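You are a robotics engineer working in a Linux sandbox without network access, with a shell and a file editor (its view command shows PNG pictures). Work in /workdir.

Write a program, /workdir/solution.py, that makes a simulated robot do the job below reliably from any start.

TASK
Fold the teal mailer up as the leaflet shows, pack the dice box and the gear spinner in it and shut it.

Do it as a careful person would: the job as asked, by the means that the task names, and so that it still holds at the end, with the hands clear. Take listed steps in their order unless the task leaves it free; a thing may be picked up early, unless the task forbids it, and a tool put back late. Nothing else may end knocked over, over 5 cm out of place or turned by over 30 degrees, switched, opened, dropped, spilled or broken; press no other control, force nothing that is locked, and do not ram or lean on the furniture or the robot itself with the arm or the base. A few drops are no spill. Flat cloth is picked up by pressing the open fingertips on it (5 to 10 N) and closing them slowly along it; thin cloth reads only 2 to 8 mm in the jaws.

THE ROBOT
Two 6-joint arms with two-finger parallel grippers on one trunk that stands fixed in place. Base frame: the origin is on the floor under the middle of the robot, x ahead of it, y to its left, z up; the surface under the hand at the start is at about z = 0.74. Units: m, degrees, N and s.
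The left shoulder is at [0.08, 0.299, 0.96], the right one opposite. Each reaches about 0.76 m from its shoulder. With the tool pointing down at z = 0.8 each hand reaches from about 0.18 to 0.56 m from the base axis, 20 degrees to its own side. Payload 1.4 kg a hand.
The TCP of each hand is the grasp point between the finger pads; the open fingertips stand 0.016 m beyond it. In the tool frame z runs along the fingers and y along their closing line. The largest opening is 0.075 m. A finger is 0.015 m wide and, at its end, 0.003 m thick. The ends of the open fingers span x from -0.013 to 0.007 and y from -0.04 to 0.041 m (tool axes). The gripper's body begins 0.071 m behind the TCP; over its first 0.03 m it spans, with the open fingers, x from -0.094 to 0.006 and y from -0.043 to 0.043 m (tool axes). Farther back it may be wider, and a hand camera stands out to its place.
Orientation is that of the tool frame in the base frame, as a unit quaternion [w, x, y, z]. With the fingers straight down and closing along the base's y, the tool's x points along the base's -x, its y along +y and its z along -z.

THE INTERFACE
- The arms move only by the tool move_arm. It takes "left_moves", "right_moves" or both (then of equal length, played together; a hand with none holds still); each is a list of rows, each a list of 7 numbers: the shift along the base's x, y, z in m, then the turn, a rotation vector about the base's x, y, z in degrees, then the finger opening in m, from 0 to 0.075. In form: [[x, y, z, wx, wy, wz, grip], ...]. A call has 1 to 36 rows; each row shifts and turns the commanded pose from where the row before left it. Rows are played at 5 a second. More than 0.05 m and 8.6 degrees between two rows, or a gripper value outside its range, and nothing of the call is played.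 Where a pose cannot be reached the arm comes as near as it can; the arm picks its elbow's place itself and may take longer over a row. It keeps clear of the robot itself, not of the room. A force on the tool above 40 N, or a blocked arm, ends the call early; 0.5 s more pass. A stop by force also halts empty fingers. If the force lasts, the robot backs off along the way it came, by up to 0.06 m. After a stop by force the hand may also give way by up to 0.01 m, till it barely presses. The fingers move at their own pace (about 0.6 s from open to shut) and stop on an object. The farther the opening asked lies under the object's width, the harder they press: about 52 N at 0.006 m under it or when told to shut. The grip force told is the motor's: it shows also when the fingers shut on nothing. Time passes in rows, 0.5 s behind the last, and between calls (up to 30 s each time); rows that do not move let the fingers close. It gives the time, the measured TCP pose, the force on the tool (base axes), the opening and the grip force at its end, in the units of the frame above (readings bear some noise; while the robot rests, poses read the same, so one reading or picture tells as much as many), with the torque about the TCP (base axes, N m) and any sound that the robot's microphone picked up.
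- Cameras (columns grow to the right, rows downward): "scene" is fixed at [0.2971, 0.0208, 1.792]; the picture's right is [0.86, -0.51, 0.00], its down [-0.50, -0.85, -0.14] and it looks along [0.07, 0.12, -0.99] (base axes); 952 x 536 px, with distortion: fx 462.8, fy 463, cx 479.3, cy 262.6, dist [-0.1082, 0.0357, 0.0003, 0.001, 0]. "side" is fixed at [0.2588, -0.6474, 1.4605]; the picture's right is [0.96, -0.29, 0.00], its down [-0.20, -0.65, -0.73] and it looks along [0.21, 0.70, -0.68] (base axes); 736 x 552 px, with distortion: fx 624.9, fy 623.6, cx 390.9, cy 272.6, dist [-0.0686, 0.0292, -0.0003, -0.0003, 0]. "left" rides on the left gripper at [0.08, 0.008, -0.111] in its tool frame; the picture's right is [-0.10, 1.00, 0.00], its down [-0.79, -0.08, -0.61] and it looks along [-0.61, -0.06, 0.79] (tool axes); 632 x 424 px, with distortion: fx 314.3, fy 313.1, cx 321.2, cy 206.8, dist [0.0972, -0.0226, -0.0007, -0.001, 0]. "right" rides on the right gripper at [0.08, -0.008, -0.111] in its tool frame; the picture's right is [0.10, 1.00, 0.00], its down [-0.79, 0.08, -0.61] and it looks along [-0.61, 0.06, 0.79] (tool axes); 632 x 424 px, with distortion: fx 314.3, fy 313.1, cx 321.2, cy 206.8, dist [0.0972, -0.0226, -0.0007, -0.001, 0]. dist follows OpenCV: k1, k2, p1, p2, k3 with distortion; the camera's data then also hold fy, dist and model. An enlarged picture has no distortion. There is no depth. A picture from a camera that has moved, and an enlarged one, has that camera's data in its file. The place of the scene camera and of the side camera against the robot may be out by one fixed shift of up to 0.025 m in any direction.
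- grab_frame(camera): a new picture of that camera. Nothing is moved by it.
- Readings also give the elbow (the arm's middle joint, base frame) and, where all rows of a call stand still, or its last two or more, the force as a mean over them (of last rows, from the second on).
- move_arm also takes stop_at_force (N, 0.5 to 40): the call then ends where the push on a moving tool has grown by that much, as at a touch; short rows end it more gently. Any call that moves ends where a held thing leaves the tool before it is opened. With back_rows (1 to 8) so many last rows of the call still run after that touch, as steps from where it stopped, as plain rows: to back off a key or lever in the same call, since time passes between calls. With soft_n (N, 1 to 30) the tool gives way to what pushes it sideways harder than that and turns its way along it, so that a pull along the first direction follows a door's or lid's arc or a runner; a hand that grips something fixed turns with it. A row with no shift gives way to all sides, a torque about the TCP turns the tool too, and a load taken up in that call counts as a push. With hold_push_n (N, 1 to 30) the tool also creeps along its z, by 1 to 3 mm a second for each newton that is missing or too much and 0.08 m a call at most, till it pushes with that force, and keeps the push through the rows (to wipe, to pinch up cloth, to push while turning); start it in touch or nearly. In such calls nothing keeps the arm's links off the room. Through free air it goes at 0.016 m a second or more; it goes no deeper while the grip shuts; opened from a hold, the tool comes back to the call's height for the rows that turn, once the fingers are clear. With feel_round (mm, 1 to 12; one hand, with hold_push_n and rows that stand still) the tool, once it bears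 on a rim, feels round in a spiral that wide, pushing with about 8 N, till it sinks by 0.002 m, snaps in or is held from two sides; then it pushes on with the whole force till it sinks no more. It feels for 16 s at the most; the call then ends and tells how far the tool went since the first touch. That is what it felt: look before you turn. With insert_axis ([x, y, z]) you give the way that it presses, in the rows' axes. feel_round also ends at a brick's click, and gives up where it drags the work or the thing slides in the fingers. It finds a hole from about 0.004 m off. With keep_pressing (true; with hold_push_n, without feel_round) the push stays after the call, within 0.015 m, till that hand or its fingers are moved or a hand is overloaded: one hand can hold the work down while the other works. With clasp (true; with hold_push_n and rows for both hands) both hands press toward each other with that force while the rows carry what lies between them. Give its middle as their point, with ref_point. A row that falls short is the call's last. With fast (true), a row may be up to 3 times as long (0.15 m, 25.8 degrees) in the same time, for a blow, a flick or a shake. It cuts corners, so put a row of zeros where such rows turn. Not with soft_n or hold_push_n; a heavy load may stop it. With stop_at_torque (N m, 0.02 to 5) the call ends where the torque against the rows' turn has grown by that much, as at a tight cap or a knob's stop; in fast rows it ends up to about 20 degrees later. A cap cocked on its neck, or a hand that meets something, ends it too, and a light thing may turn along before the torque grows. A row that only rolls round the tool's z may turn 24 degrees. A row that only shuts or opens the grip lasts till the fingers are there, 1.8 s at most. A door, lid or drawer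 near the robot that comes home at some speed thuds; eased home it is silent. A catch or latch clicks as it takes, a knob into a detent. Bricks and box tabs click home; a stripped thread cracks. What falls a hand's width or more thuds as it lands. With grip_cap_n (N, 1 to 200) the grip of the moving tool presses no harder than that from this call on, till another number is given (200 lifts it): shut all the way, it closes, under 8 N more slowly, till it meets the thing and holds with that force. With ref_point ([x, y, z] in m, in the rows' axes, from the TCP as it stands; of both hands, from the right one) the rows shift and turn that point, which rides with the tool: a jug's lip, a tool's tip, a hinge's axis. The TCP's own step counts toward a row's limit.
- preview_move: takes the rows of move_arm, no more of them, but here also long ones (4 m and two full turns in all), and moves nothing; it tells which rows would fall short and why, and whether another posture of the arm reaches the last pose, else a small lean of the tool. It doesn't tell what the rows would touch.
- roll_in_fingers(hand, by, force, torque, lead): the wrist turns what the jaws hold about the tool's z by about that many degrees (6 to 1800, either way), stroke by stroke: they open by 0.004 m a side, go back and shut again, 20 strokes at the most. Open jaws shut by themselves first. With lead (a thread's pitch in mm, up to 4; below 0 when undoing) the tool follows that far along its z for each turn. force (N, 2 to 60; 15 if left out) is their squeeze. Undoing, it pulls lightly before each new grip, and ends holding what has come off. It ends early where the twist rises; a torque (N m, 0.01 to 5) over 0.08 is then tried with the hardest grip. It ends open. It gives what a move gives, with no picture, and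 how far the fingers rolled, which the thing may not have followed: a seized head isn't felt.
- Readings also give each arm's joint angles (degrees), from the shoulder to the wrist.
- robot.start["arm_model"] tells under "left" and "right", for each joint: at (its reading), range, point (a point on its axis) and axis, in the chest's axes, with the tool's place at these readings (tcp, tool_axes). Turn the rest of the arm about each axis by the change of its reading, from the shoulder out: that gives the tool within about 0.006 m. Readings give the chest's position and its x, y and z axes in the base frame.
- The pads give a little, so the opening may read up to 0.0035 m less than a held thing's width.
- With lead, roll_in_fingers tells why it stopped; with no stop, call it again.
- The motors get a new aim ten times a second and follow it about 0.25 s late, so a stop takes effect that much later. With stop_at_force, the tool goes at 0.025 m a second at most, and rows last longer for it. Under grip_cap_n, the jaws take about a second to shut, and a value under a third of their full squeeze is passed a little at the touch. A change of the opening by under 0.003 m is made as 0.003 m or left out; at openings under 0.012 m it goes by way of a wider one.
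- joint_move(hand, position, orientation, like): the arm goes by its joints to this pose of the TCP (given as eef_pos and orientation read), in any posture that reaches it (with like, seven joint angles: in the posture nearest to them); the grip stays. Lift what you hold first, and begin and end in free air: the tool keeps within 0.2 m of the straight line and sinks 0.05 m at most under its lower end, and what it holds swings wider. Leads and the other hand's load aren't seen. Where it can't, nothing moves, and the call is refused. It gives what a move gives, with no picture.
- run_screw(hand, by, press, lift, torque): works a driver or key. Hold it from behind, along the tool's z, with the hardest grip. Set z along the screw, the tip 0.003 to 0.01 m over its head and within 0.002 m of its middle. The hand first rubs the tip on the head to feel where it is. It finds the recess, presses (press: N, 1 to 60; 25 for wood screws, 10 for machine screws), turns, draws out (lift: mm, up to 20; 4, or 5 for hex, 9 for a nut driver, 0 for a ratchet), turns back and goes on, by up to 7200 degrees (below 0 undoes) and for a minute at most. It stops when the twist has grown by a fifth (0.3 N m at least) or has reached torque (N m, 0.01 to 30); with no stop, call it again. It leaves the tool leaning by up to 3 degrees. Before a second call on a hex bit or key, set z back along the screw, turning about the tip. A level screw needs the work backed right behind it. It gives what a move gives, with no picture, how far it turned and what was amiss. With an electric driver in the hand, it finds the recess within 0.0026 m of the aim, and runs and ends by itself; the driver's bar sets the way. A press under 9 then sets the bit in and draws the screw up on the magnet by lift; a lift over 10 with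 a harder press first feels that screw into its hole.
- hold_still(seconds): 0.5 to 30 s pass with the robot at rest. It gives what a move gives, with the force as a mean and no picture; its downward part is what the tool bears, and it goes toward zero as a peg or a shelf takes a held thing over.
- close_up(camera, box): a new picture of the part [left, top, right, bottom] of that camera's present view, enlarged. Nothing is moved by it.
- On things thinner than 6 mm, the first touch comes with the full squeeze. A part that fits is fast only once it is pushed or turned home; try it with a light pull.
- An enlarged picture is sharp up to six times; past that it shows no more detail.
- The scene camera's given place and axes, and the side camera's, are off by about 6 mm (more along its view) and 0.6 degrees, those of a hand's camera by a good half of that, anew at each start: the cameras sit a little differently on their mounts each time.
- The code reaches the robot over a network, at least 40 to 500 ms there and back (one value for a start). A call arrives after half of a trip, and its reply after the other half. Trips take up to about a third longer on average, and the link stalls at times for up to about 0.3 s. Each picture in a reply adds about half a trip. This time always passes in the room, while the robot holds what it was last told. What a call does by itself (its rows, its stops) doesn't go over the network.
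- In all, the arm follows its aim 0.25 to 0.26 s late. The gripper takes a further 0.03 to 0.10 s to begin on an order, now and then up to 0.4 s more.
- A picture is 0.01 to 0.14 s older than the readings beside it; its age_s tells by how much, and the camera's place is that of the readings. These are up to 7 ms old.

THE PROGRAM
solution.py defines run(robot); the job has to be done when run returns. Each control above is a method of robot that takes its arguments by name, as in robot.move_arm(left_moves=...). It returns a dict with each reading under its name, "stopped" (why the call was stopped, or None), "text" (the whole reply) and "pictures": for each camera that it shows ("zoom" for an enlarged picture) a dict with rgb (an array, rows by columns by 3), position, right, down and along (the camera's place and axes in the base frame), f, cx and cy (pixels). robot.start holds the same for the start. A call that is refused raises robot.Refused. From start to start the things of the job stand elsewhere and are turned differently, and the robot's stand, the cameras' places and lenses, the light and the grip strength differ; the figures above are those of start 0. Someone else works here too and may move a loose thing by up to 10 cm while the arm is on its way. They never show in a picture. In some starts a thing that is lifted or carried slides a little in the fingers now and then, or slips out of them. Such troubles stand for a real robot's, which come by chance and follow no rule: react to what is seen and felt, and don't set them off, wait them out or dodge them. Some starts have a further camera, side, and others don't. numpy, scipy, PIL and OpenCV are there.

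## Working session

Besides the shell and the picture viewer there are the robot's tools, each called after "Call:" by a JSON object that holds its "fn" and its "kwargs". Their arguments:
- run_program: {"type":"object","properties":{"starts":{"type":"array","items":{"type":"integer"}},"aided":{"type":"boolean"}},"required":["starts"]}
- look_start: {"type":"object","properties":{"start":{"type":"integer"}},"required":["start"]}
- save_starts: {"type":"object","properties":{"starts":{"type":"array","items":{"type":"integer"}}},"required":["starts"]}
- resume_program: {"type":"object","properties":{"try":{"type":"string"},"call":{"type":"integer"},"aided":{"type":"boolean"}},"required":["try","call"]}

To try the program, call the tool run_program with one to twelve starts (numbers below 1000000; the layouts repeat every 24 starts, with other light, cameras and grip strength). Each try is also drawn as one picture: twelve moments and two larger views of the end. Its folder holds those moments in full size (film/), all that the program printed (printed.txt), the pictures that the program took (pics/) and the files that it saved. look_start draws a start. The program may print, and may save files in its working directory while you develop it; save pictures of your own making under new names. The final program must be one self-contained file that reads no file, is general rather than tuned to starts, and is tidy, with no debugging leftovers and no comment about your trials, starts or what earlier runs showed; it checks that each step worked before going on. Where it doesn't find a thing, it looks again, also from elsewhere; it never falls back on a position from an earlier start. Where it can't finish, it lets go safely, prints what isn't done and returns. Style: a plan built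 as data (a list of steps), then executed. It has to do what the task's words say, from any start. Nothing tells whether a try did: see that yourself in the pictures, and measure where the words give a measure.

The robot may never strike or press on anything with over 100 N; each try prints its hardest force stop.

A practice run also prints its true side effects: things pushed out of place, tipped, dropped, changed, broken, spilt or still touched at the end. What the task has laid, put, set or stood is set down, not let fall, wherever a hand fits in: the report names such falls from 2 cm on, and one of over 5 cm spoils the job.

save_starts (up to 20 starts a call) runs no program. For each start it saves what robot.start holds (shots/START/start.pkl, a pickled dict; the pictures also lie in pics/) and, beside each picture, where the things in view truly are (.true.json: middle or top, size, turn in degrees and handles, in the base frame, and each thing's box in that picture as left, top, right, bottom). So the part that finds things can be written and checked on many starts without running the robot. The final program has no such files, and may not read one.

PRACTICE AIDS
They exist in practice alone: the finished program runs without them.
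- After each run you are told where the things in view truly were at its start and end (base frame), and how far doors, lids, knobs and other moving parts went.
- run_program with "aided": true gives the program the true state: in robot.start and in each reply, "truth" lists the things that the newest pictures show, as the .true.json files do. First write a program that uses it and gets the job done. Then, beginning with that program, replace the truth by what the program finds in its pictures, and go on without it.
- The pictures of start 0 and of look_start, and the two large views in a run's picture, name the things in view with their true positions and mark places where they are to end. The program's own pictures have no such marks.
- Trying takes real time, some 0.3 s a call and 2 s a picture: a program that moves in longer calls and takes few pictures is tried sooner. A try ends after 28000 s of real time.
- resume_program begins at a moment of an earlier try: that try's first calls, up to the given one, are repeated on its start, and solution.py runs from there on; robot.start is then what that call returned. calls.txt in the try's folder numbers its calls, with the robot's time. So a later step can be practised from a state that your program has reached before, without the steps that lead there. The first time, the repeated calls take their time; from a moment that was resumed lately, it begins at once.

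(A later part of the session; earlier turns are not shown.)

```bash
cd /workdir; cat dev/steps.py
```

```text
# ---------------------------------------------------------------- folding

REST = at((240, -50, 130), tool(-45, 0, -10))


CORNER = (5, 0, 16)


def press_base(job, side, x, y, width, yaw=0, force=(0, 0, -15)):
    """Hold the mailer down with two fingertips, the hand leaning away toward yaw."""
    lean = tool(yaw, 0, -42)
    job.do({side: [at((x, y, 90), lean, CORNER, width), at((x, y, 12), lean, CORNER)]})
    job.do({side: [at((x, y, 3), lean, CORNER), stay(force=force, point=CORNER, rows=3)]}, 0.05)


def let_go_base(job, side, yaw=0, away=0):
    lean, place = tool(yaw, 0, -42), job.where(side, CORNER) * [1, 1, 0]
    job.do({side: [stay(point=CORNER), at(place + [0, 0, 12], lean, CORNER), at(place + [*away * np.array(cos_sin(yaw)), 85], lean, CORNER), REST]})


def clamp(job, side, way, thickness=2.7):
    """Go astride the card and shut the fingers on it."""
    job.do({side: [way, stay(rows=2), stay(0, rows=5)]}, 0.08)
    if not thickness / 4 < job.arms[HAND[side]].width / MM < thickness + 3 or np.linalg.norm(job.lag(HAND[side])) > 9 * MM:
        raise Trouble(f"the {HAND[side]} hand has missed the card")


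def pinch_up(job, side, edge, outward, upright, roll=24):
    """Pinch a flat flap between its edge and the card behind its crease, and tip it up a little."""
    edge, outward = np.array([*edge, 0.0]), np.array([*outward, 0.0])
    axis = np.cross(outward, [0, 0, 1])
    sign, low = np.sign(upright[:, 1] @ outward), -1 if abs(upright[2, 0]) < 0.05 else 5
    level, outer, middle = turn(-3.5 * axis) @ upright, (low, 37.5 * sign, 16), (low, -8 * sign, 16)
    start = edge + 4 * outward
    job.do({side: [at(start + [0, 0, 60], level, outer, 75), at(start + [0, 0, 8], level, outer)]})
    job.do({side: [at(start + [0, 0, 1], level, outer), stay(force=(0, 0, -19), point=middle, rows=4)]}, 0.05)
    job.do({side: [stay(45, (0, 0, -19), middle, 5)]}, grip_cap_n=12)
    width = job.arms[HAND[side]].width / MM
    inner, parted = ((low, -sign * (w / 2 + 1.5), 16) for w in (width, min(width + 6, 75)))
    place = job.where(side, inner) * [1, 1, 0] + [0, 0, 2] - 3 * outward
    raised = turn(roll * axis) @ upright
    job.do({side: [at(place, raised, inner, force=(0, 0, -19), rows=5)]}, 0.2)
    job.do({side: [at(place, raised, parted, min(width + 6, 75), rows=3), at(place + [0, 0, 25], raised, parted), at(start + [0, 0, 55], upright, outer, 75)]})


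def slip_under(job, side, start, end, rotation, pad):
    """Feel for the table with the lower finger, then slide it under a tipped flap, just clear of the table lest it dig in."""
    job.do({side: [at((*start, 10), rotation, pad)]})
    job.do({side: [at((*start, 2), rotation, pad), stay(force=(0, 0, -4), point=pad, rows=2)]}, 0.05)
    table = job.where(side, pad)[2]
    z = table + 2.2 if table > -4.5 else 3.5
    job.note(f"table at {table:.1f}")
    job.do({side: [at((*start, z), rotation, pad, rows=2), at((*end, z), rotation, pad)]}, 0.04)
    job.note(f"under {job.where(side, pad).round(1)}")


def drag(job, tracks):
    """Slide what lies under the shut fingertips of one or both hands along tracks in the base frame."""
    down, along, up = {}, {}, {}
    for side, track in tracks.items():
        track = np.array(track) / MM
        back = (job.arms[HAND[side]].points[0] / MM - track)[:, :2]
        far = np.linalg.norm(back, axis=1).max()
        clear_of_trunk = np.arccos(np.clip((240 - track[:, 0].min()) / 130, -1, 0.2))
        yaw = np.clip(np.arctan2(back[3, 1], back[3, 0]), -clear_of_trunk, clear_of_trunk)
        lean = tool(np.degrees(yaw), 0, -np.clip((far - 400) / 4.5, 15, 42))
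        ahead = np.gradient(track, axis=0)
        ahead /= np.linalg.norm(ahead, axis=1)[:, None] + 1
        down[HAND[side]] = [at(track[0] + [0, 0, z], lean, CORNER, 0) for z in (70, 10)]
        along[HAND[side]] = [at(track[0], lean, CORNER, rows=3), stay(force=(0, 0, -9), point=CORNER, rows=2)]
        along[HAND[side]] += [at(p, lean, CORNER, force=4 * a - [0, 0, 9]) for p, a in zip(track[1:], ahead[1:])]
        up[HAND[side]] = [stay(point=CORNER, rows=2), at(track[-1] + [0, 0, 70], lean, CORNER)]
    job.move(down, 0.2)
    job.move(along, 0.08)
    job.move(up)


def stage(side, x, y, skew):
    """A pose of the mailer with its lid away from the robot, but for a skew toward this side."""
    return lying(x, -side * y, -90 - side * skew)


def off_stage(job):
    """The shift and the turn that the flat blank lacks for its back wall to be folded."""
    miss = gap(stage(job.lead, 0.385, 0.045, 31), job.pose)
    return miss[:2], np.degrees(miss[5])


def arrange(job, side):
    """Shift or swivel the flat blank toward its place. The fingertips slip a little, so they go a little farther."""
    shift, angle = off_stage(job)
    x, y = job.pose[:2, 3]
    if abs(angle) > 20:
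        shift = np.zeros(2) if 0.33 < x < 0.45 and abs(y) < 0.08 else np.array([0.42 - x, -y])
    length = np.linalg.norm(shift)
    if length > (0.012 if abs(angle) < 8 else 0.03):
        spots = {1 if 2 * y + shift[1] < 0 else -1: np.zeros(2)}
        target = nudged(job.pose, np.r_[shift, 0, 0, 0, 0] * min(1.2 + 0.01 / length, 0.12 / length))
    else:
        angle = np.clip(1.25 * angle + 5 * np.sign(angle), -70, 70)
        right = 95 * MM * np.array(cos_sin(-90 - yaw_of(job.pose) - angle / 2))
        spots, target = {1: right, -1: -right}, job.pose @ frame(turn([0, 0, angle]))
    drag(job, {s: [apply(blend(job.pose, target, t), [*spot, CARD]) for t in np.linspace(0, 1, 7)] for s, spot in spots.items()})
    job.travel(LOOKOUT)
    job.pose = search_mailer(job.look("scene"), blend(job.pose, target, 0.8), job.angles, range(-32, 33, 4))[0]


def tip_wing(job, side):
    pinch_up(job, side, (123.5, 172), (1, 0), tool(-90, 0, -24), 28)


def tip_front(job, side):
    pinch_up(job, side, (30, -112.2), (0, -1), tool(0, 0, -20), 29)


def tip_side(job, side):
    pinch_up(job, side, (209.6, -24), (1, 0), tool(-90, 0, -18), 27)


WING_GRIP = (90, 168, 1.3), turn([0, 0, 20]) @ turn([0, 90, 0]) @ tool(-90)


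def raise_back(job, side):
    press_base(job, -side, 5, -36, 55, -65)
    spatula, lower = turn([0, 0, 20]) @ turn([0, 65, 0]) @ tool(-90), (-1, -15, 16)
    job.do({side: [at((150, 188, 30), spatula, lower, 30)]})
    slip_under(job, side, (135, 184), (90, 168), spatula, lower)
    clamp(job, side, at(*WING_GRIP, grip=0, rows=5, on=folded("right wing", back=3, lid=2, wing=22)))
    job.note("shut")

    def swing(angle, along=0, down=0):
        c, s = cos_sin(angle)
        way = at(*WING_GRIP, on=folded("right wing", back=angle, lid=np.interp(angle, [0, 90, 115, 145], [2, 0, -10, -35]), wing=np.interp(angle, [20, 60], [22, 0])))
        way.force = along * np.array([0, -s, c]) - [0, 0, down]
        way.point = inverse(way.pose)[:3] @ folded("back", back=angle) @ [0.057, 0.1125, 0, 1]
        return way

    job.do({side: [swing(a, a / 30) for a in (*range(10, 91, 10), 75, 60, 48)]}, 0.08)
    job.note("half")
    let_go_base(job, -side, -65)
    job.pose = stage(side, 0.435, -0.02, 24)
    job.do({side: [swing(50)]}, 0.08)
    job.note("carried")
    press_base(job, -side, 5, -36, 55, -65)
    job.do({side: [swing(a, a / 30) for a in range(60, 101, 10)] + [swing(114, 3, 4)]}, 0.08)
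    job.note("117")
    let_go_base(job, -side, -65, 50)
    job.note("free")
    job.do({side: [swing(a, 0, 8) for a in (130, 145)]}, 0.08)
    job.call("hold_still", seconds=5)
    job.note("over")
    job.do({side: [swing(a, 0, (a - 80) / 15) for a in range(130, 79, -10)]}, 0.1)
    job.note("back")
    job.pose = stage(side, 0.45, 0, 0)
    job.do({side: [swing(80)]}, 0.08)
    job.note("there")
    job.do({side: [stay(40, rows=3), at((150, 190, 1.3), WING_GRIP[1], on=folded("lid", back=80)), at((220, 20, 130), tool(-20, 0, -50)), REST]})
    job.note("done")


class Push:
    """A fingertip that turns a flap about its crease, pushing square to it with as much force as it takes."""

    def __init__(self, job, side, name, spot, rotation, point, **angles):
        self.job, self.side, self.point, self.force = job, side, point, 2.0
        self.rotation = rotation if callable(rotation) else lambda angle: rotation
        flat = job.panel(side, name, **{**angles, name.replace(" ", "_"): 0})
        hinge, axis = crease_line(full(name))
        self.axis, self.normal = flat[:3, :3] @ axis, flat[:3, 2]
        spot = np.multiply([*spot, 0], MM)
        hinge = hinge + axis * (axis @ (spot - hinge))
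        self.hinge, self.lever = apply(flat, hinge) / MM, flat[:3, :3] @ (spot - hinge) / MM

    def way(self, angle, force=0):
        place = self.hinge + turn(self.axis * angle) @ self.lever
        return at(place, self.rotation(angle), self.point, force=force * turn(self.axis * (angle - 12)) @ self.normal)

    def felt(self):
        """The flap's angle, from where the fingertip is."""
        arm = self.job.where(self.side, self.point) - self.hinge
        return (np.degrees(np.arctan2(np.cross(self.lever, arm) @ self.axis, self.lever @ arm)) + 90) % 360 - 90

    def to(self, end, most=9, step=18):
        angle = self.felt()
        for _ in range(int((end - angle) / step) + 5):
            goal = min(angle + step, end)
            self.job.do({self.side: [self.way((angle + goal) / 2, self.force), self.way(goal, self.force)]}, 0.08)
            before, angle = angle, self.felt()
            self.job.trace(self, goal, angle)
            if angle > end - 3 or (self.force >= most and angle < before + 2):
                break
            self.force = float(np.clip(self.force + 0.15 * (goal - angle), 1, most))
        return angle

    def ease(self, end):
        """The ways that let the flap spring back slowly."""
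        start = self.felt()
        return [self.way(start + t * (end - start), self.force * max(0, 1 - 1.3 * t)) for t in np.linspace(0.2, 1, 5)]


def raise_front(job, side):
    """Push the front wall over as far as it goes, so that it springs back to about square."""
    scoop, pad, now = tool(22, 42), (-1, 13, 16), job.angle("front")
    push = Push(job, side, "front", (26, -99), lambda angle: tool(22, np.interp(angle, [70, 130], [42, 52])), pad)
    job.do({side: [at((26, -128, 25 if now < 35 else 95), scoop, pad, 26)]})
    press_base(job, -side, 14, 24, 0, force=(0, -2, -20))
    if now < 35:
        slip_under(job, side, (26, -121), (26, -102), scoop, pad)
    else:
        job.do({side: [push.way(now - 12)]}, 0.08)
    push.to(156, 7)
    job.call("hold_still", seconds=10)
    job.note("over")
    job.do({side: push.ease(72) + [at((30, -92, 75), scoop, pad), at((30, -120, 110), tool(0, 20), pad), REST]}, 0.12)
    let_go_base(job, -side)
    job.note("done")


def fold_ear(job, side, end):
    """Push the ear at the back (end 1) or front (end -1) round, low down; it springs back to about square."""
    if end > 0:
        lean = turning([15, 90, 160], [tool(-100, -46), tool(-105, -46), tool(-135, -46)])
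    else:
        lean = turning([15, 75, 160], [turn([22, 0, 0]) @ tool(0, 0, -44), tool(10, 0, -44), tool(32, 0, -44)])
    first = lean(0)
    push = Push(job, side, "back ear" if end > 0 else "front ear", (118, 65.5 * end), lean, TIP)
    behind = push.hinge + push.lever - 17 * push.normal * [1, 1, 0]
    job.do({side: [at(behind + [35, 0, 70], first, grip=0), at(behind + [35, 0, 10], first), at(behind, first)]})
    job.note("behind")
    push.to(164, 4, 24)
    job.call("hold_still", seconds=2)
    job.note("round")
    job.do({side: push.ease(60) + [at((135, 25 * end, 25), lean(75)), at((175, 10 * end, 90), lean(75))]}, 0.12)
    job.note("eased")


def front_grip(angle, height=46, **more):
    """The fingers astride the front wall, the hand leaning to its own side."""
    return at((30, -51.5 - height, 1.35), turn([90, 0, 0]) @ tool(0, 0, -40), on=folded("front", front=angle), **more)


WORKPLACE = stage(1, 0.417, 0, 0)


def carry(job, side):
    """Slide the mailer to where both hands reach all of it, by its front wall."""
    now = job.angle("front")
    job.do({side: [front_grip(now, 110, grip=45), front_grip(now, 70)]})
    clamp(job, side, front_grip(now))
    job.pose = WORKPLACE
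    job.do({side: [front_grip(now)]}, 0.08)
    job.do({side: [stay(45, rows=3), front_grip(now, 110), REST]})
    job.note("carried")


def fold_ears(job, side):
    press_base(job, -side, 10, 0, 40)
    for end in (1, -1):
        fold_ear(job, side, end)
    job.do({side: [REST]})
    let_go_base(job, -side)
    job.note("ears")


def on_wall(outer, top, inner, reach, y=-10):
    """A spot on the outside of the inner wall and the way into the wall, with the side's creases at these angles."""
    wall = folded("inner", outer=outer, top=top, inner=inner)
    return apply(wall, np.array([reach, y, 0]) * MM) / MM, wall[:3, 2]


def raise_side(job, side, hold):
    if job.angle("outer", side) > 35:
        return hold()
    scoop, pad = tool(-90, -42, -10), (-1, -39, 16)
    job.do({side: [at((228, -22, 30), scoop, pad, 75)]})
    hold()
    slip_under(job, side, (219, -22), (200, -22), scoop, pad)
    arc = [on_wall(a, 0, 0, reach, y) for a, reach, y in ((12, 194, -18), (25, 185, -10), (40, 165, -5), (50, 138, 0))]
    job.do({side: [at(spot, scoop, pad, force=1.5 * inward) for spot, inward in arc]}, 0.1)
    job.note("up")
    push = Push(job, side, "outer", (138, 0), scoop, pad)
    push.to(104, 8, 14)
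    job.call("hold_still", seconds=3)
    job.note("stop")
    job.do({side: push.ease(45) + [at((175, -10, 115), scoop, pad)]}, 0.12)
    job.note("rest")


def ear_grip(angle, out=0, **more):
    """The fingers astride the back ear, leaning away from the lid."""
    way = at((111 + 0.6 * out, 85 + 0.8 * out, 1.35), turn([-90, 0, 0]) @ tool(0, 0, -38), on=folded("back ear", back=angle, back_ear=90), **more)
    if way.force.any():
        way.point = apply(inverse(way.pose), np.array([80, 41, 0]) * MM)
    return way


def hold_back(job, side):
    """Set the back wall upright by its ear and hold the mailer down there."""
    now = job.angle("back")
    job.do({side: [ear_grip(now, 80, grip=40), ear_grip(now, 35)]})
    clamp(job, side, ear_grip(now))
    job.do({side: [ear_grip(angle, force=(0, 0, -force)) for angle, force in zip(np.linspace(now, 86, 4), (3, 6, 9, 12))]}, 0.05)
    job.angles["back"] = 86
    job.note("back held")


def let_go_back(job, side):
    job.do({side: [stay(rows=2), stay(30, rows=3), ear_grip(86, 70), REST]})


def shut_front(job, side):
    lean = tool(-45, 0, -33)
    push = Push(job, side, "front", (40, -95), lean, TIP)
    job.do({side: [at((60, -98, 90), lean, grip=0), push.way(48)]})
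    push.to(100, 4)
    job.do({side: push.ease(65) + [at((70, -85, 100), lean)]}, 0.1)
    job.note("front shut")


def roll_side(job, side):
    def pusher(angles, force, reach=191):
        spot, inward = on_wall(*angles, reach)
        return at(spot, tool(-90, -42, -20), (-1, 39, 16), 75, force * inward)

    def pinch(angles, height, force, reach=195):
        (x, y, z), inward = on_wall(*angles, reach)
        width = np.hypot(85 - x, z - height)
        lean = np.degrees(np.arctan2(z - height, 85 - x))
        return at((x, y, z), tool(-90, -lean, -25), (-1, width / 2 + 1.5, 16), width, force * inward)

    steps = ((88, 62, 25), 38), ((90, 75, 28), 35), ((90, 88, 35), 30), ((90, 90, 50), 26), ((90, 90, 65), 21), ((90, 90, 80), 18)
    if job.angle("top", side) + job.angle("inner", side) < 50:
        job.do({side: [at((215, -10, 130), tool(-90, -42, -20), (-1, 39, 16), 75), pusher((37, 0, 0), 0)]})
        job.do({side: [pusher(a, 1.5) for a in ((45, 5, 10), (60, 12, 15), (75, 15, 18), (85, 20, 20))]}, 0.1)
        job.note("again")
        job.do({side: [pusher(a, 2.5) for a in ((85, 40, 22), (85, 55, 22))]}, 0.08)
    else:
        def outer_finger(x, z, force=0):
            return at((x, -10, z), tool(-90, -52, -20), (-1, -39, 16), 75, (-force, 0, 0))

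        job.do({side: [outer_finger(160, 100), outer_finger(145, 30)]})
        job.do({side: [outer_finger(122, 30, 1), outer_finger(105, 36, 3), outer_finger(86, 40, 4), stay(force=(-4, 0, 0), rows=2)]}, 0.06)
    job.note("bent")
    for angles, height in steps:
        job.do({side: [pinch(angles, height, 2)]}, 0.05)
        job.note(f"rolled{sum(angles)}")
    seat_side(job, side)


def seat_side(job, side):
    """Squeeze the rolled wall, rocking the hand to lift its tab over the floor, and draw the tab down into its slot."""
    def astride(z, roll=0, **more):
        return at((79.85, -10, z), tool(-90, roll, -25), **more)

    for _ in range(4):
        job.do({side: [astride(19, -12, grip=0, rows=6), astride(19, rows=3)]})
        job.note("shut")
        if 6 < job.arms[HAND[side]].width / MM < 12:
            break
        job.do({side: [astride(19, 6, grip=26, rows=5)]})
    else:
        raise Trouble(f"the {HAND[side]} wall does not roll in")
    job.do({side: [stay(rows=3), astride(13, force=(0, 0, -12), rows=8), stay(force=(0, 0, -12), rows=2)]}, grip_cap_n=8)
    job.note("slid")
    job.do({side: [stay(rows=2), stay(35, rows=3), at((79.85, -30, 100), tool(-90, 0, -25)), REST]})
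    job.note("side")


def click_side(job, side):
    """Press on the inner edge of the wall's top, which drives the tab into its slot and levels the top."""
    lean = tool(0, 10, 6)
    job.do({side: [at((76, -25, 100), lean, grip=0), at((76, -10, 72), lean)]})
    job.do({side: [at((76, -10, 61), lean), stay(force=(0, 0, -20), rows=6)]}, 0.05)
    job.note("pressed")
    if job.where(side)[2] > 58:
        job.pressed.add(HAND[side])
    job.do({side: [stay(rows=3), at((76, -20, 100), lean), REST]})


def side_grip(out=0, **more):
    return at((79.85, -14 - 0.25 * out, 42 + out), tool(-90, 0, -42), **more)


def hold_side(job, side):
    job.do({side: [side_grip(50, grip=35)]})
    clamp(job, side, side_grip(), 9.4)
    job.do({side: [stay(force=(0, 0, -13), rows=2)]})
    job.note("side held")


def let_go_side(job, side):
    job.do({side: [stay(rows=2), stay(35, rows=3), side_grip(50), REST]})


def first_side(job, side):
    raise_side(job, side, lambda: press_base(job, -side, 25, 0, 0))
    shut_front(job, side)
    let_go_base(job, -side)
    hold_back(job, -side)
    roll_side(job, side)
    let_go_back(job, -side)


def second_side(job, side):
    raise_side(job, side, lambda: hold_side(job, -side))
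    roll_side(job, side)
    let_go_side(job, -side)


def twist_wing(job, side):
    """Take the wing by its faces and turn it about its crease."""
    def grip(angle, out=0, **more):
        return at((100 + 0.75 * out, 170 + 0.65 * out, 1.35), turn([-90, 0, 0]) @ tool(0, 0, -50), on=job.panel(side, "wing", wing=angle), **more)

    now = job.angle("wing", side) + 15
    job.do({side: [grip(now, 90, grip=40), grip(now, 40)]})
    clamp(job, side, grip(now))
    job.note("gripped")
    job.do({side: [grip(angle) for angle in np.linspace(now, 112, 7)[1:]]})
    job.note("twisted")
    job.do({side: [grip(angle) for angle in (95, 78, 62)] + [stay(35, rows=3), grip(62, 60)]})
    job.note("let go")


def flatten_wing(job, side):
    """Sweep the wing on with the front finger while the other one comes to back the lid, and squeeze it flat."""
    tilt = job.panel(side, "lid") @ inverse(folded("lid", back=90))
    lean = tool(0, 0, -70)

    def sweep(angle, reach=40, force=0):
        c, s = cos_sin(angle)
        width = np.interp(angle, [60, 85, 105, 120, 140, 160], [40, 58, 48, 38, 27, 14])
        return at((72.1 + reach * c, 51.5 - reach * s, 118), lean, (-1, width / 2 + 1.5, 16), width, (-force, 0, 0), on=tilt)

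    job.do({side: [sweep(45, 90), sweep(35, 45)]})
    job.note("behind")
    job.do({side: [sweep(angle, force=1.5) for angle in range(60, 166, 15)]}, 0.06)
    job.note("round")
    job.do({side: [at((34, 50, 118), lean, grip=0, rows=4, on=tilt)]})
    job.call("hold_still", seconds=3)
    job.note("flat")
    job.do({side: [sweep(angle) for angle in range(160, 69, -15)] + [sweep(45, 80), REST]}, 0.1)
    job.note("wing")


def twist_tuck(job, side):
    def grip(lid, tuck, out=0, **more):
        return at((15 + 0.7 * out, 243 + 0.7 * out, 1.35), turn([-90, 0, 0]) @ tool(0, 0, -46), on=job.panel(side, "tuck", lid=lid, tuck=tuck), **more)

    lid, now = job.angle("lid"), job.angle("tuck") + 15
    job.do({side: [grip(lid, now, 100, grip=45), grip(lid, now, 45)]})
    clamp(job, side, grip(lid, now))
    job.note("gripped")
    job.do({side: [grip(*angles) for angles in np.linspace((lid, now), (-48, 115), 8)[1:]]})
    job.call("hold_still", seconds=5)
    job.note("twisted")
    job.do({side: [grip(*angles) for angles in np.linspace((-48, 115), (-5, 62), 5)[1:]] + [stay(35, rows=3), grip(-5, 62, 70), REST]})
    job.note("tuck")


def press_side(job, side):
    """Hold the mailer down on the top of a side wall, near the front, where the lid comes last."""
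    lean = tool(0, 0, -65)
    for x in (76.5, 73):
        job.do({side: [at((120, -28, 90), lean, CORNER, 30), at((100, -28, 76), lean, CORNER), at((x, -28, 72), lean, CORNER)]})
        job.do({side: [at((x, -28, 60.5), lean, CORNER, rows=2), stay(force=(0, 0, -14), point=CORNER, rows=3)]}, 0.05)
        job.note("side pressed")
        if job.where(side, CORNER)[2] > 48:
            return
        job.do({side: [at((125, -40, 60), lean, CORNER)]}, 0.08)
    raise Trouble(f"the {HAND[side]} hand has slipped off the wall")


def unpress_side(job, side):
    lean = tool(0, 0, -65)
    job.do({side: [at((78, -28, 64), lean, CORNER, rows=3), at((95, -28, 74), lean, CORNER), at((130, -28, 100), lean), REST]})


def reopen_lid(job, side):
    """With a finger's flank under the tuck's edge, bend the half shut lid back till it stays open."""
    def under(lid, force=0, short=(0, 0, 0)):
        edge = apply(job.panel(side, "tuck", lid=lid), np.array([0, 266, 1.35]) * MM) / MM
        return at(edge + short, tool(0, 42, -25), (-1, -8, -4), 0, -force * job.panel(side, "lid", lid=lid)[:3, 2])

    now = job.angle("lid")
    press_side(job, -side)
    job.do({side: [under(now, short=(0, -55, 25)), under(now, short=(0, -12, -10))]})
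    job.note("before")
    for lid in np.linspace(now, -45, 6):
        job.do({side: [under(lid, 1.5)]}, 0.1)
        job.note("back")
    job.do({side: [under(-25), under(-5), under(10, short=(0, -25, 25)), REST]}, 0.1)
    unpress_side(job, -side)


def close_lid(job, side):
    """With a fingertip on the tuck and the other on the lid, bend the tuck in and lead it behind the front wall."""
    def astride(lid, tuck, on_tuck, on_lid, near=28, slack=0):
        flap, top = job.panel(side, "tuck", lid=lid, tuck=tuck), job.panel(side, "lid", lid=lid)
        roll = max(5, lid + tuck / 2 - 90)
        across, depth = near * np.array(cos_sin(lid + tuck - 90 - roll))
        width = across + max(depth, 0) * np.tan(np.radians(max(lid - roll, 0))) + slack
        spot = apply(flap, np.array([0, 212.1 + near, 0]) * MM) / MM
        return at(spot, turn([roll, 0, 0]) @ tool(0, 0, -40), (3, width / 2 + 1, 16), width, on_tuck * flap[:3, 2] + on_lid * top[:3, 2])

    def pressing(lid, force):
        top = job.panel(side, "lid", lid=lid)
        return at(apply(top, np.array([0, 186, 0]) * MM) / MM, tool(0, 15, -40), (3, -31, 16), 60, force * top[:3, 2])

    lid, tuck = job.angle("lid"), job.angle("tuck")
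    first = astride(lid, tuck - 12, 0, 0, slack=20)
    press_side(job, -side)
    job.do({side: [at((130, -10, 220), tool(0, 8, -40), grip=40), Way(frame(None, (0, 0, 0.04)) @ first.pose, first.grip)]})
    job.do({side: [first]}, 0.08)
    job.note("above")
    for step in ((lid + 8, tuck + 5, 1, 0, 28, 15), (6, 78, 2, 0, 28, 8), (18, 88, 2.5, 0.7), (30, 97, 2.5, 1.5), (42, 107, 2.5, 2),
                 (50, 114, 3, 2.5), (59, 114, 3, 2.5), (67, 110, 3, 3)):
        job.do({side: [astride(*step)]}, 0.05)
        job.note(f"lid{step[0]:.0f}")
    job.do({side: [astride(70, 105, 1.5, 3.5)]}, 0.05)
    job.note("lid70")
    unpress_side(job, -side)
    job.note("lid71")
    for step in ((76, 3), (83, 5), (90, 8)):
        job.do({side: [pressing(*step)]}, 0.05)
        job.note(f"press{step[1]:.0f}")
    job.do({side: [stay(rows=2), at((30, -30, 130), tool(0, 15, -40)), REST]})
    job.note("closed")


def fold_wing(job, side):
    hold_side(job, -side)
    twist_wing(job, side)
    flatten_wing(job, side)
    let_go_side(job, -side)


def fold_tuck(job, side):
    hold_side(job, -side)
    twist_tuck(job, side)
    let_go_side(job, -side)


def press_lid(job, side):
    """Press on the lid near its crease and near its tuck: it is home if both lie level."""
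    lean, heights = tool(-20, 0, -30), []
    job.do({side: [at((20, 0, 130), lean, grip=0)]})
    for y in (35, -35):
        job.do({side: [stay(), at((0, y, 90), lean)]})
        job.do({side: [at((0, y, 62), lean), stay(force=(0, 0, -10), rows=4)]}, 0.05)
        heights.append(job.where(side)[2])
        job.do({side: [stay(rows=2), at((0, y, 90), lean)]})
    job.note(f"heights {np.round(heights, 1)}")
    if heights[1] < heights[0] + 3.5:
        job.pressed.add("lid")
    job.do({side: [REST]})
```

```bash
cd /workdir; cat dev/job.py; cat dev/model.py; cat dev/see.py
```

```text
# ---------------------------------------------------------------- moves in the mailer's frame
# x runs to the mailer's right, y toward its lid; places are in mm. Moves are written for the
# right hand (side 1) and mirrored for the left hand (side -1).

HAND = {1: "right", -1: "left"}
TIP = (-1, 0, 16)


def tool(yaw, roll=0, pitch=0):
    """Fingers down with the camera toward yaw, then turned about the tool's x and y."""
    return turn([0, 0, yaw]) @ np.diag([1.0, -1, -1]) @ turn([roll, 0, 0]) @ turn([0, pitch, 0])


def at(place, rotation, point=TIP, grip=None, force=(0, 0, 0), rows=1, on=None):
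    """A waypoint that puts a point of the tool at a place of the mailer, or of a folded panel (on)."""
    pose = frame(rotation, (np.array(place, float) - rotation @ point) * MM)
    return Way(pose if on is None else on @ pose, None if grip is None else grip * MM, force, np.array(point) * MM, rows)


def stay(grip=None, force=(0, 0, 0), point=TIP, rows=1):
    return Way(None, None if grip is None else grip * MM, force, np.array(point) * MM, rows)


def full(name):
    return name if name in PANELS else "right " + name.replace("_", " ")


def folded(name, **angles):
    """A panel's pose in the mailer's frame; the keywords name creases on the right side."""
    return panel_poses(np.eye(4), {full(k): v for k, v in angles.items()})[full(name)]


def turning(angles, rotations):
    """The tool's rotation as a function of a flap's angle, through the given ones."""
    between = Slerp(angles, Rotation.from_matrix(np.array(rotations)))
    return lambda angle: between(np.clip(angle, angles[0], angles[-1])).as_matrix()


def cos_sin(angle):
    return np.cos(np.radians(angle)), np.sin(np.radians(angle))


def lying(x, y, yaw):
    return frame(turn([0, 0, yaw]), [x, y, TABLE])


def yaw_of(T):
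    return np.degrees(np.arctan2(T[1, 0], T[0, 0]))


def around(pose, margin, *shapes):
    """Points that enclose the mailer, with its creases as in any of the shapes, by a margin in mm."""
    corners = np.vstack([apply(T, np.c_[outline, np.zeros(len(outline))] * MM)
                         for angles in shapes for T, (_, _, _, outline) in zip(panel_stack(pose, angles), PANELS.values())])
    return (corners[:, None] + np.vstack([np.eye(3), -np.eye(3)]) * margin * MM).reshape(-1, 3)


LOOKOUT = {HAND[side]: at((350, -245 * side, 1035), tool(-109 * side, 0, -40)).pose for side in HAND}
ASIDE = [{HAND[side]: at((x, -y * side, z), tool(180, 0, pitch)).pose for side in HAND}
         for x, y, z, pitch in ((280, 470, 950, 0), (450, 480, 1010, -20), (400, 250, 1010, -20), (290, 250, 950, 0))]
POSE_SPREAD = np.r_[0.01, 0.01, 0.0003, np.radians([0.15, 0.15, 6])]
VIEW_SPREAD = np.r_[[1 * MM] * 3, np.radians([0.15] * 3)]


class Job(Rig):
    """The hands at work on the mailer, whose pose and crease angles are as last seen."""

    def __init__(self, robot):
        super().__init__(robot)
        self.pose = lying(0.42, 0, 0)
        self.angles = dict.fromkeys(CREASES, 0.0)
        self.spreads = dict.fromkeys(CREASES, 1.0)
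        self.lead = 1
        self.surveyed = False
        self.places = {}
        self.held = {}
        self.pressed = set()

    def crease(self, name, side):
        name = name.replace("_", " ")
        return name if name in PANELS else f"{HAND[side]} {name}"

    def see(self, side=1, outcomes=()):
        """Measure the mailer with the scene camera and both hands' cameras. Its creases are as they were
        or as in one of the outcomes, each of which gives some creases' angles and by how much they may differ."""
        guesses = [[{**known, **{self.crease(name, side): change[k] for name, change in outcome.items()}}
                    for k, known in enumerate((self.angles, self.spreads))] for outcome in (*outcomes, {})]
        for hands, turns in ((LOOKOUT, ()), (LOOKOUT, range(-40, 41, 4)), (ASIDE[0], range(-180, 180, 4)), (ASIDE[2], range(-180, 180, 4))):
            self.travel(hands)
            for _ in range(2 if turns else 0):
                view = self.look("scene")
                self.pose = max((search_mailer(view, self.pose, angles, turns) for angles, _ in guesses), key=lambda found: found[1])[0]
            views = [self.look(camera, around(self.pose, 25, guesses[0][0], self.angles)) for camera in self.lenses]
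            shapes = [measure(views, self.pose, *guess) for guess in guesses]
            shape = max(shapes, key=lambda other: other.likeness + 45 * (other is shapes[0]))
            if shape.share > 0.55:
                self.pose, self.angles = lying(*shape.pose[:2, 3], yaw_of(shape.pose)), shape.angles
                self.spreads = {crease: min(spread, 5) for crease, spread in shape.spreads.items()}
                return
        raise Trouble("the mailer cannot be made out")

    def placed(self, side, way):
        across, swap = np.diag([side, 1, 1, 1.0]), np.diag([1, side, 1, 1.0])
        pose = None if way.pose is None else self.pose @ across @ way.pose @ swap
        return Way(pose, way.grip, self.pose[:3, :3] @ (way.force * [side, 1, 1]), way.point * [1, side, 1], way.rows)

    def do(self, paths, speed=0.15, **options):
        return self.move({HAND[s]: [self.placed(s, way) for way in path] for s, path in paths.items()}, speed, **options)

    def where(self, side, point=TIP):
        """Where a point of the tool is now, mirrored like the moves."""
        T = inverse(self.pose) @ self.arms[HAND[side]].pose
        return apply(T, np.multiply(point, [1, side, 1]) * MM) * [side, 1, 1] / MM

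    def angle(self, name, side=1):
        return self.angles[self.crease(name, side)]

    def panel(self, side, name, **angles):
        """A panel's pose as last seen, or with other crease angles, mirrored like the moves."""
        seen = {crease: self.angle(crease.replace("right ", ""), side) for crease in CREASES if "left" not in crease}
        return folded(name, **{**seen, **angles})


# ---------------------------------------------------------------- the mailer's panels

def panel_table():
    """Each panel's parent, a point of its crease, the way it extends from there and its outline, in mm on the flat blank."""
    def both(half):
        return half + [(-x, y) for x, y in half[::-1]]

    table = {
        "base": (None, (0, 0), (0, 1), both([(83.2, -51.5), (83.2, 51.5)])),
        "front": ("base", (0, -51.5), (0, -1), both([(0.1, -101.2), (5.4, -102.6), (9.8, -107.1), (11.3, -112.2), (80.4, -112.2), (80.4, -51.5)])),
        "back": ("base", (0, 51.5), (0, 1), both([(80.4, 51.5), (80.4, 112.5)])),
        "lid": ("back", (0, 112.5), (0, 1), both([(72.6, 112.5), (72.6, 212.1)])),
        "tuck": ("lid", (0, 212.1), (0, 1), both([(67.3, 212.1), (67.3, 244), (65.6, 252.4), (60.8, 259.8), (53.4, 264.6), (45.1, 266.2)]))}
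    ear = [(79.85, 54.8), (122.9, 54.8), (126.9, 58.8), (126.9, 94.5), (102.3, 108.7), (79.85, 110.1)]
    wing = [(72.1, 115.3), (82, 117), (88.9, 120), (97.6, 125.5), (106.2, 133.5), (115.7, 145.2), (123.5, 157.3), (123.5, 186.7), (72.1, 205.1)]
    sided = {
        "front ear": ("front", 79.85, [(x, -y) for x, y in ear[::-1]]),
        "back ear": ("back", 79.85, ear),
        "wing": ("lid", 72.1, wing),
        "outer": ("base", 83.2, [(83.2, -51.4), (89.7, -52.9), (144.4, -52.9), (144.4, 52.9), (89.7, 52.9), (83.2, 51.4)]),
        "top": ("outer", 144.4, [(144.4, -48.6), (151.1, -48.3), (151.1, 48.3), (144.4, 48.6)]),
        "inner": ("top", 151.1, [(151.1, -48.3), (209.6, -45.6), (209.6, 45.6), (151.1, 48.3)])}
    for side, s in (("left", -1), ("right", 1)):
        for name, (parent, x, outline) in sided.items():
            parent = f"{side} {parent}" if parent in sided else parent
            table[f"{side} {name}"] = (parent, (s * x, 0), (s, 0), [(s * u, v) for u, v in outline[::s]])
    return table


PANELS = panel_table()
CREASES = [name for name in PANELS if name != "base"]


def crease_line(name):
    """A point on a panel's crease and the axis that it folds about, on the flat blank."""
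    _, (x, y), (u, v), _ = PANELS[name]
    return np.array([x * MM, y * MM, CARD / 2]), np.array([v, -u, 0.0])


def panel_poses(pose, angles):
    """For each panel, the move that takes it from the flat blank to where it is."""
    poses = {"base": pose}
    for name in CREASES:
        point, axis = crease_line(name)
        R = turn(axis * angles.get(name, 0))
        poses[name] = poses[PANELS[name][0]] @ frame(R, point - R @ point)
    return poses


# ---------------------------------------------------------------- seeing the mailer

def panel_rims():
    """Points on the panels' rims with their panel, their direction and whether the card is cut there; and the panels as rasters."""
    rasters = np.zeros((len(PANELS), 1200, 900), "u1")
    for raster, (_, _, _, outline) in zip(rasters, PANELS.values()):
        cv2.fillPoly(raster, [np.round((np.array(outline) * 2 + [450, 600]) * 16).astype("i4")], 1, shift=4)
    card, rims = rasters.max(0), []
    for k, (_, _, _, outline) in enumerate(PANELS.values()):
        for a, b in zip(np.array(outline), np.roll(outline, -1, 0)):
            length = np.linalg.norm(b - a)
            t, n = (b - a) / length, int(length / 6 + 0.3)
            for s in (np.arange(n) + 0.5) / max(n, 1):
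                p = a + s * (b - a)
                column, row = np.round((p + [t[1], -t[0]]) * 2 + [450, 600]).astype(int)
                rims.append((*p * MM, CARD / 2, *t, 0, k, not card[row, column]))
    rims = np.array(rims)
    return rims[:, :3], rims[:, 3:6], rims[:, 6].astype(int), rims[:, 7] > 0, rasters


RIM_POINT, RIM_ALONG, RIM_PANEL, RIM_CUT, RASTERS = panel_rims()


def carried_by(crease, name):
    return name is not None and (name == crease or carried_by(crease, PANELS[name][0]))


CARRIES = np.array([[carried_by(crease, name) for crease in CREASES] for name in PANELS])


def panel_stack(pose, angles):
    return np.array(list(panel_poses(pose, angles).values()))


def first_hit(stack, eye, points):
    """How far the first card lies along the rays from eye through the points, as a share of the points' distance."""
    origin = np.einsum("kji,kj->ki", stack[:, :3, :3], eye - stack[:, :3, 3])
    rays = (points - eye) @ stack[:, :3, :3]
    hits = []
    for face in (0, CARD):
        t = (face - origin[:, 2:]) / (rays[..., 2] + 1e-12)
        cells = np.clip((origin[:, None, :2] + t[..., None] * rays[..., :2]) * 2000 + [450.5, 600.5], 0, [899, 1199]).astype(int)
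        hits.append(np.where((RASTERS[np.arange(len(stack))[:, None], cells[..., 1], cells[..., 0]] > 0) & (t > 0), t, np.inf))
    return np.min(hits, (0, 1))


def visible_rims(view, stack):
    """The rim points at which this view should show teal ending, at the card's outline or at a cut edge:
    their places, pixels, outward normals, panels, and the pixels that a millimetre takes there."""
    eye, R = view.pose[:3, 3], stack[RIM_PANEL, :3, :3]
    middle = np.einsum("nij,nj->ni", R, RIM_POINT) + stack[RIM_PANEL, :3, 3]
    along, normal = np.einsum("nij,nj->ni", R, RIM_ALONG), R[:, :, 2]
    outward, distance = np.cross(along, normal), np.linalg.norm(eye - middle, axis=1)
    sight, scale = (eye - middle) / distance[:, None], view.f[0] * MM / distance
    across = np.cross(along, sight)
    across /= np.linalg.norm(across, axis=1)[:, None]
    thickness, depth = (across * normal).sum(1), (across * outward).sum(1)
    shown = first_hit(stack, eye, middle + CARD / 2 * outward) > 1 - CARD / distance
    cut = RIM_CUT & ((sight * outward).sum(1) > 0) & (np.abs(thickness) * scale * CARD / MM > 1.5)
    outline = np.flatnonzero(~cut & (np.abs(depth) > 0.08))
    cut = np.flatnonzero(cut & shown)
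    index = np.r_[outline, cut, cut]
    face = np.r_[np.sign((sight * normal).sum(1))[outline], np.ones(len(cut)), -np.ones(len(cut))]
    ending = across[index] * np.r_[np.sign(depth[outline]), -np.sign(thickness[cut]), np.sign(thickness[cut])][:, None]
    points, n = middle[index] + normal[index] * face[:, None] * CARD / 2, len(outline)
    keep = np.isfinite(first_hit(stack, eye, points - 1.5 * MM * ending))
    keep[:n] &= np.isinf(first_hit(stack, eye, points[:n] + 4 * MM * ending[:n])) & np.isinf(first_hit(stack, eye, points[:n] + (CARD * np.abs(thickness[outline]) + 0.5 * MM)[:, None] * ending[:n]))
    keep[:n] &= np.abs(first_hit(stack, eye, points[:n] - 0.8 * MM * ending[:n]) - 1) < 15 * MM / distance[outline]
    pixels, normals = edge_normals(view, points, along[index], ending)
    keep &= view.sample(pixels[:, None], view.free)[:, 0] > 0.99
    return points[keep], pixels[keep], normals[keep], RIM_PANEL[index][keep], scale[index][keep]


def teal_ends(view, pixels, normals, reach):
    """How far along each normal the teal ends, in pixels; nan where it does not."""
    steps = np.arange(-reach - 2, reach + 2.01, 0.5)
    line = pixels[:, None] + steps[None, :, None] * normals[:, None]
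    value, share = view.sample(line, view.green), view.sample(line, view.teal)
    ends = (share[:, :-8] > 0.55) & (share[:, 8:] < 0.45) | (share[:, :-8] > 0.55) & (share[:, 6:-2] < 0.45)
    fall = np.where(ends, value[:, 2:-6] - value[:, 6:-2], -1) / (1 + (steps[4:-4] / reach) ** 2)
    k, height = peak(np.nan_to_num(fall, nan=-1))
    return np.where(height > 0, 0.5 * k - reach, np.nan)


def likeness(views, pose, angles):
    """How well the views bear out this shape: by the teal that it covers and by the rims that are where it has them."""
    stack, score = panel_stack(pose, angles), 0
    for view in views:
        cover = np.zeros(view.coarse.shape, "u1")
        for T, (_, _, _, outline) in zip(stack, PANELS.values()):
            corners = view.project(apply(T, np.c_[outline, np.full(len(outline), 1.35)] * MM))
            cv2.fillPoly(cover, [np.round((corners - 1.5) * 4).astype("i4")], 1, shift=4)
        _, pixels, normals, _, scale = visible_rims(view, stack)
        if len(pixels):
            share = view.sample(pixels[:, None] + (np.arange(-2.4, 3.7, 0.6) * scale[:, None])[..., None] * normals[:, None], view.teal)
            fall = (np.maximum.accumulate(share, 1) - share).max(1)
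            score += np.nansum(np.minimum(fall, 0.6) / 0.6 - 0.4)
        score += view.coarse[cover > 0].sum() * (4 * np.linalg.norm(view.pose[:3, 3] - pose[:3, 3]) / view.f[0] / MM) ** 2 / 60
    return score


def fit_shape(views, pose, angles, pose_spread, spreads, view_spreads, reaches):
    """Fit the mailer's pose, its crease angles and the views' poses to the rims; reaches are in mm.
    Gives the pose, the angles, their uncertainty and, for each panel, how many rim points fit and how many there are."""
    prior = np.r_[pose_spread, np.radians([spreads[c] for c in CREASES]), np.ravel(view_spreads)] ** -2.0
    total, n = np.zeros(len(prior)), 6 + len(CREASES)
    for reach in reaches:
        stack, rows, misses, counts = panel_stack(pose, angles), [], [], 0
        hinges = np.array([apply(T, crease_line(c)[0]) for T, c in zip(stack[1:], CREASES)])
        axes = np.array([T[:3, :3] @ crease_line(c)[1] for T, c in zip(stack[1:], CREASES)])
        for i, view in enumerate(views):
            points, pixels, normals, panels, scale = visible_rims(view, stack)
            miss = teal_ends(view, pixels, normals, max(2, round(reach * np.median(scale)))) / scale if len(points) else scale
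            J, slope = np.zeros((len(points), len(prior))), pixel_slope(view, points, normals) / scale[:, None]
            J[:, :6] = np.c_[slope, np.cross(points - pose[:3, 3], slope)]
            J[:, 6:n] = np.einsum("ci,nci->nc", axes, np.cross(points[:, None] - hinges, slope[:, None])) * CARRIES[panels]
            J[:, n + 6 * i:n + 6 * i + 6] = -np.c_[slope, np.cross(points - view.pose[:3, 3], slope)]
            rows.append(J[np.isfinite(miss)])
            misses.append(miss[np.isfinite(miss)])
            counts += np.array([np.bincount(panels, w, len(PANELS)) for w in (np.abs(miss) < 1.2, None)])
        J, miss, step = np.vstack(rows), np.concatenate(misses), np.zeros(len(prior))
        for width in np.maximum(0.5, reach / np.array([2, 3, 4, 6, 6])):
            w = 1 / (1 + ((miss - J @ step) / width) ** 2) / (3 * width) ** 2
            H = J.T @ (J * w[:, None]) + np.diag(prior)
            step = np.linalg.solve(H, J.T @ (w * miss) - prior * total)
        total += step
        pose = nudged(pose, step[:6])
        angles = {c: angles[c] + np.degrees(d) for c, d in zip(CREASES, step[6:n])}
        for view, d in zip(views, step[n:].reshape(-1, 6)):
            view.pose = nudged(view.pose, d)
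    return pose, angles, dict(zip(CREASES, np.degrees(np.sqrt(np.diag(np.linalg.inv(H))[6:n])))), counts


def scan_creases(views, pose, angles, spreads, ranges):
    """Try these creases through their ranges, twice over, and keep the angles that the views bear out best."""
    best = dict(angles)
    for share, step in ((1, 3), (0.4, 2)):
        for crease, reach in ranges.items():
            tries = best[crease] + np.arange(-share * reach, share * reach + 1, step)
            tries = tries[(tries > (-60 if crease == "lid" else -8)) & (tries < 135)]
            best[crease] = max([*tries, best[crease]], key=lambda a: likeness(views, pose, {**best, crease: a}) - min(1.5 * ((a - angles[crease]) / spreads[crease]) ** 2, 12))
    return best


Shape = namedtuple("Shape", "likeness share pose angles spreads")


def measure(views, pose, angles, spreads):
    """The mailer's shape near the expected one, with its likeness to the views and the share of its rim that fits them."""
    views, loose = [copy.copy(view) for view in views], [VIEW_SPREAD] * len(views)
    pose = fit_shape(views, pose, angles, POSE_SPREAD, spreads, np.multiply(loose, 1e-3), (16, 12, 9, 7, 5, 4))[0]
    ranges = {c: 2.5 * spreads[c] for c in CREASES if spreads[c] > 5}
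    for _ in range(2):
        angles = scan_creases(views, pose, angles, spreads, ranges)
        pose, angles, _, (fitting, shown) = fit_shape(views, pose, angles, POSE_SPREAD, {c: min(spreads[c], 8) for c in CREASES}, loose, (6, 4, 3, 2, 2))
        ranges = {c: 70 for k, c in enumerate(CREASES, 1) if fitting[k] < 0.4 * shown[k] - 2 and spreads[c] > 1}
        if not ranges:
            break
    return Shape(likeness(views, pose, angles), fitting.sum() / max(shown.sum(), 100), pose, angles, spreads)


def table_map(view, image, cell=3 * MM, z=TABLE):
    """An image of the view as seen from straight above, over the whole work area: rows run along x, columns along y."""
    x, y = np.meshgrid(np.arange(0, 0.95, cell), np.arange(-0.66, 0.66, cell), indexing="ij")
    return np.nan_to_num(view.sample(view.project(np.dstack([x, y, np.full_like(x, z)])), image))


def search_mailer(view, pose, angles, turns):
    """The pose, turned by one of turns and shifted anywhere on the table, at which the mailer's outline covers the most teal, and how much."""
    seen, found = table_map(view, (2 * view.teal - 1) * view.free), []
    for a in turns:
        turned = pose @ frame(turn([0, 0, a]))
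        cover = np.zeros((201, 201), "u1")
        for T, (_, _, _, outline) in zip(panel_stack(turned, angles), PANELS.values()):
            corners = view.on_level(view.project(apply(T, np.c_[outline, np.zeros(len(outline))] * MM)), TABLE)
            cv2.fillPoly(cover, [np.round(((corners - pose[:3, 3])[:, 1::-1] / (3 * MM) + 100) * 16).astype("i4")], 1, shift=4)
        _, score, _, (column, row) = cv2.minMaxLoc(cv2.filter2D(seen, -1, cover.astype("f4"), borderType=cv2.BORDER_CONSTANT))
        found.append((frame(turned[:3, :3], [3 * MM * row, 3 * MM * column - 0.66, TABLE]), score))
    return max(found, key=lambda pair: pair[1])
```

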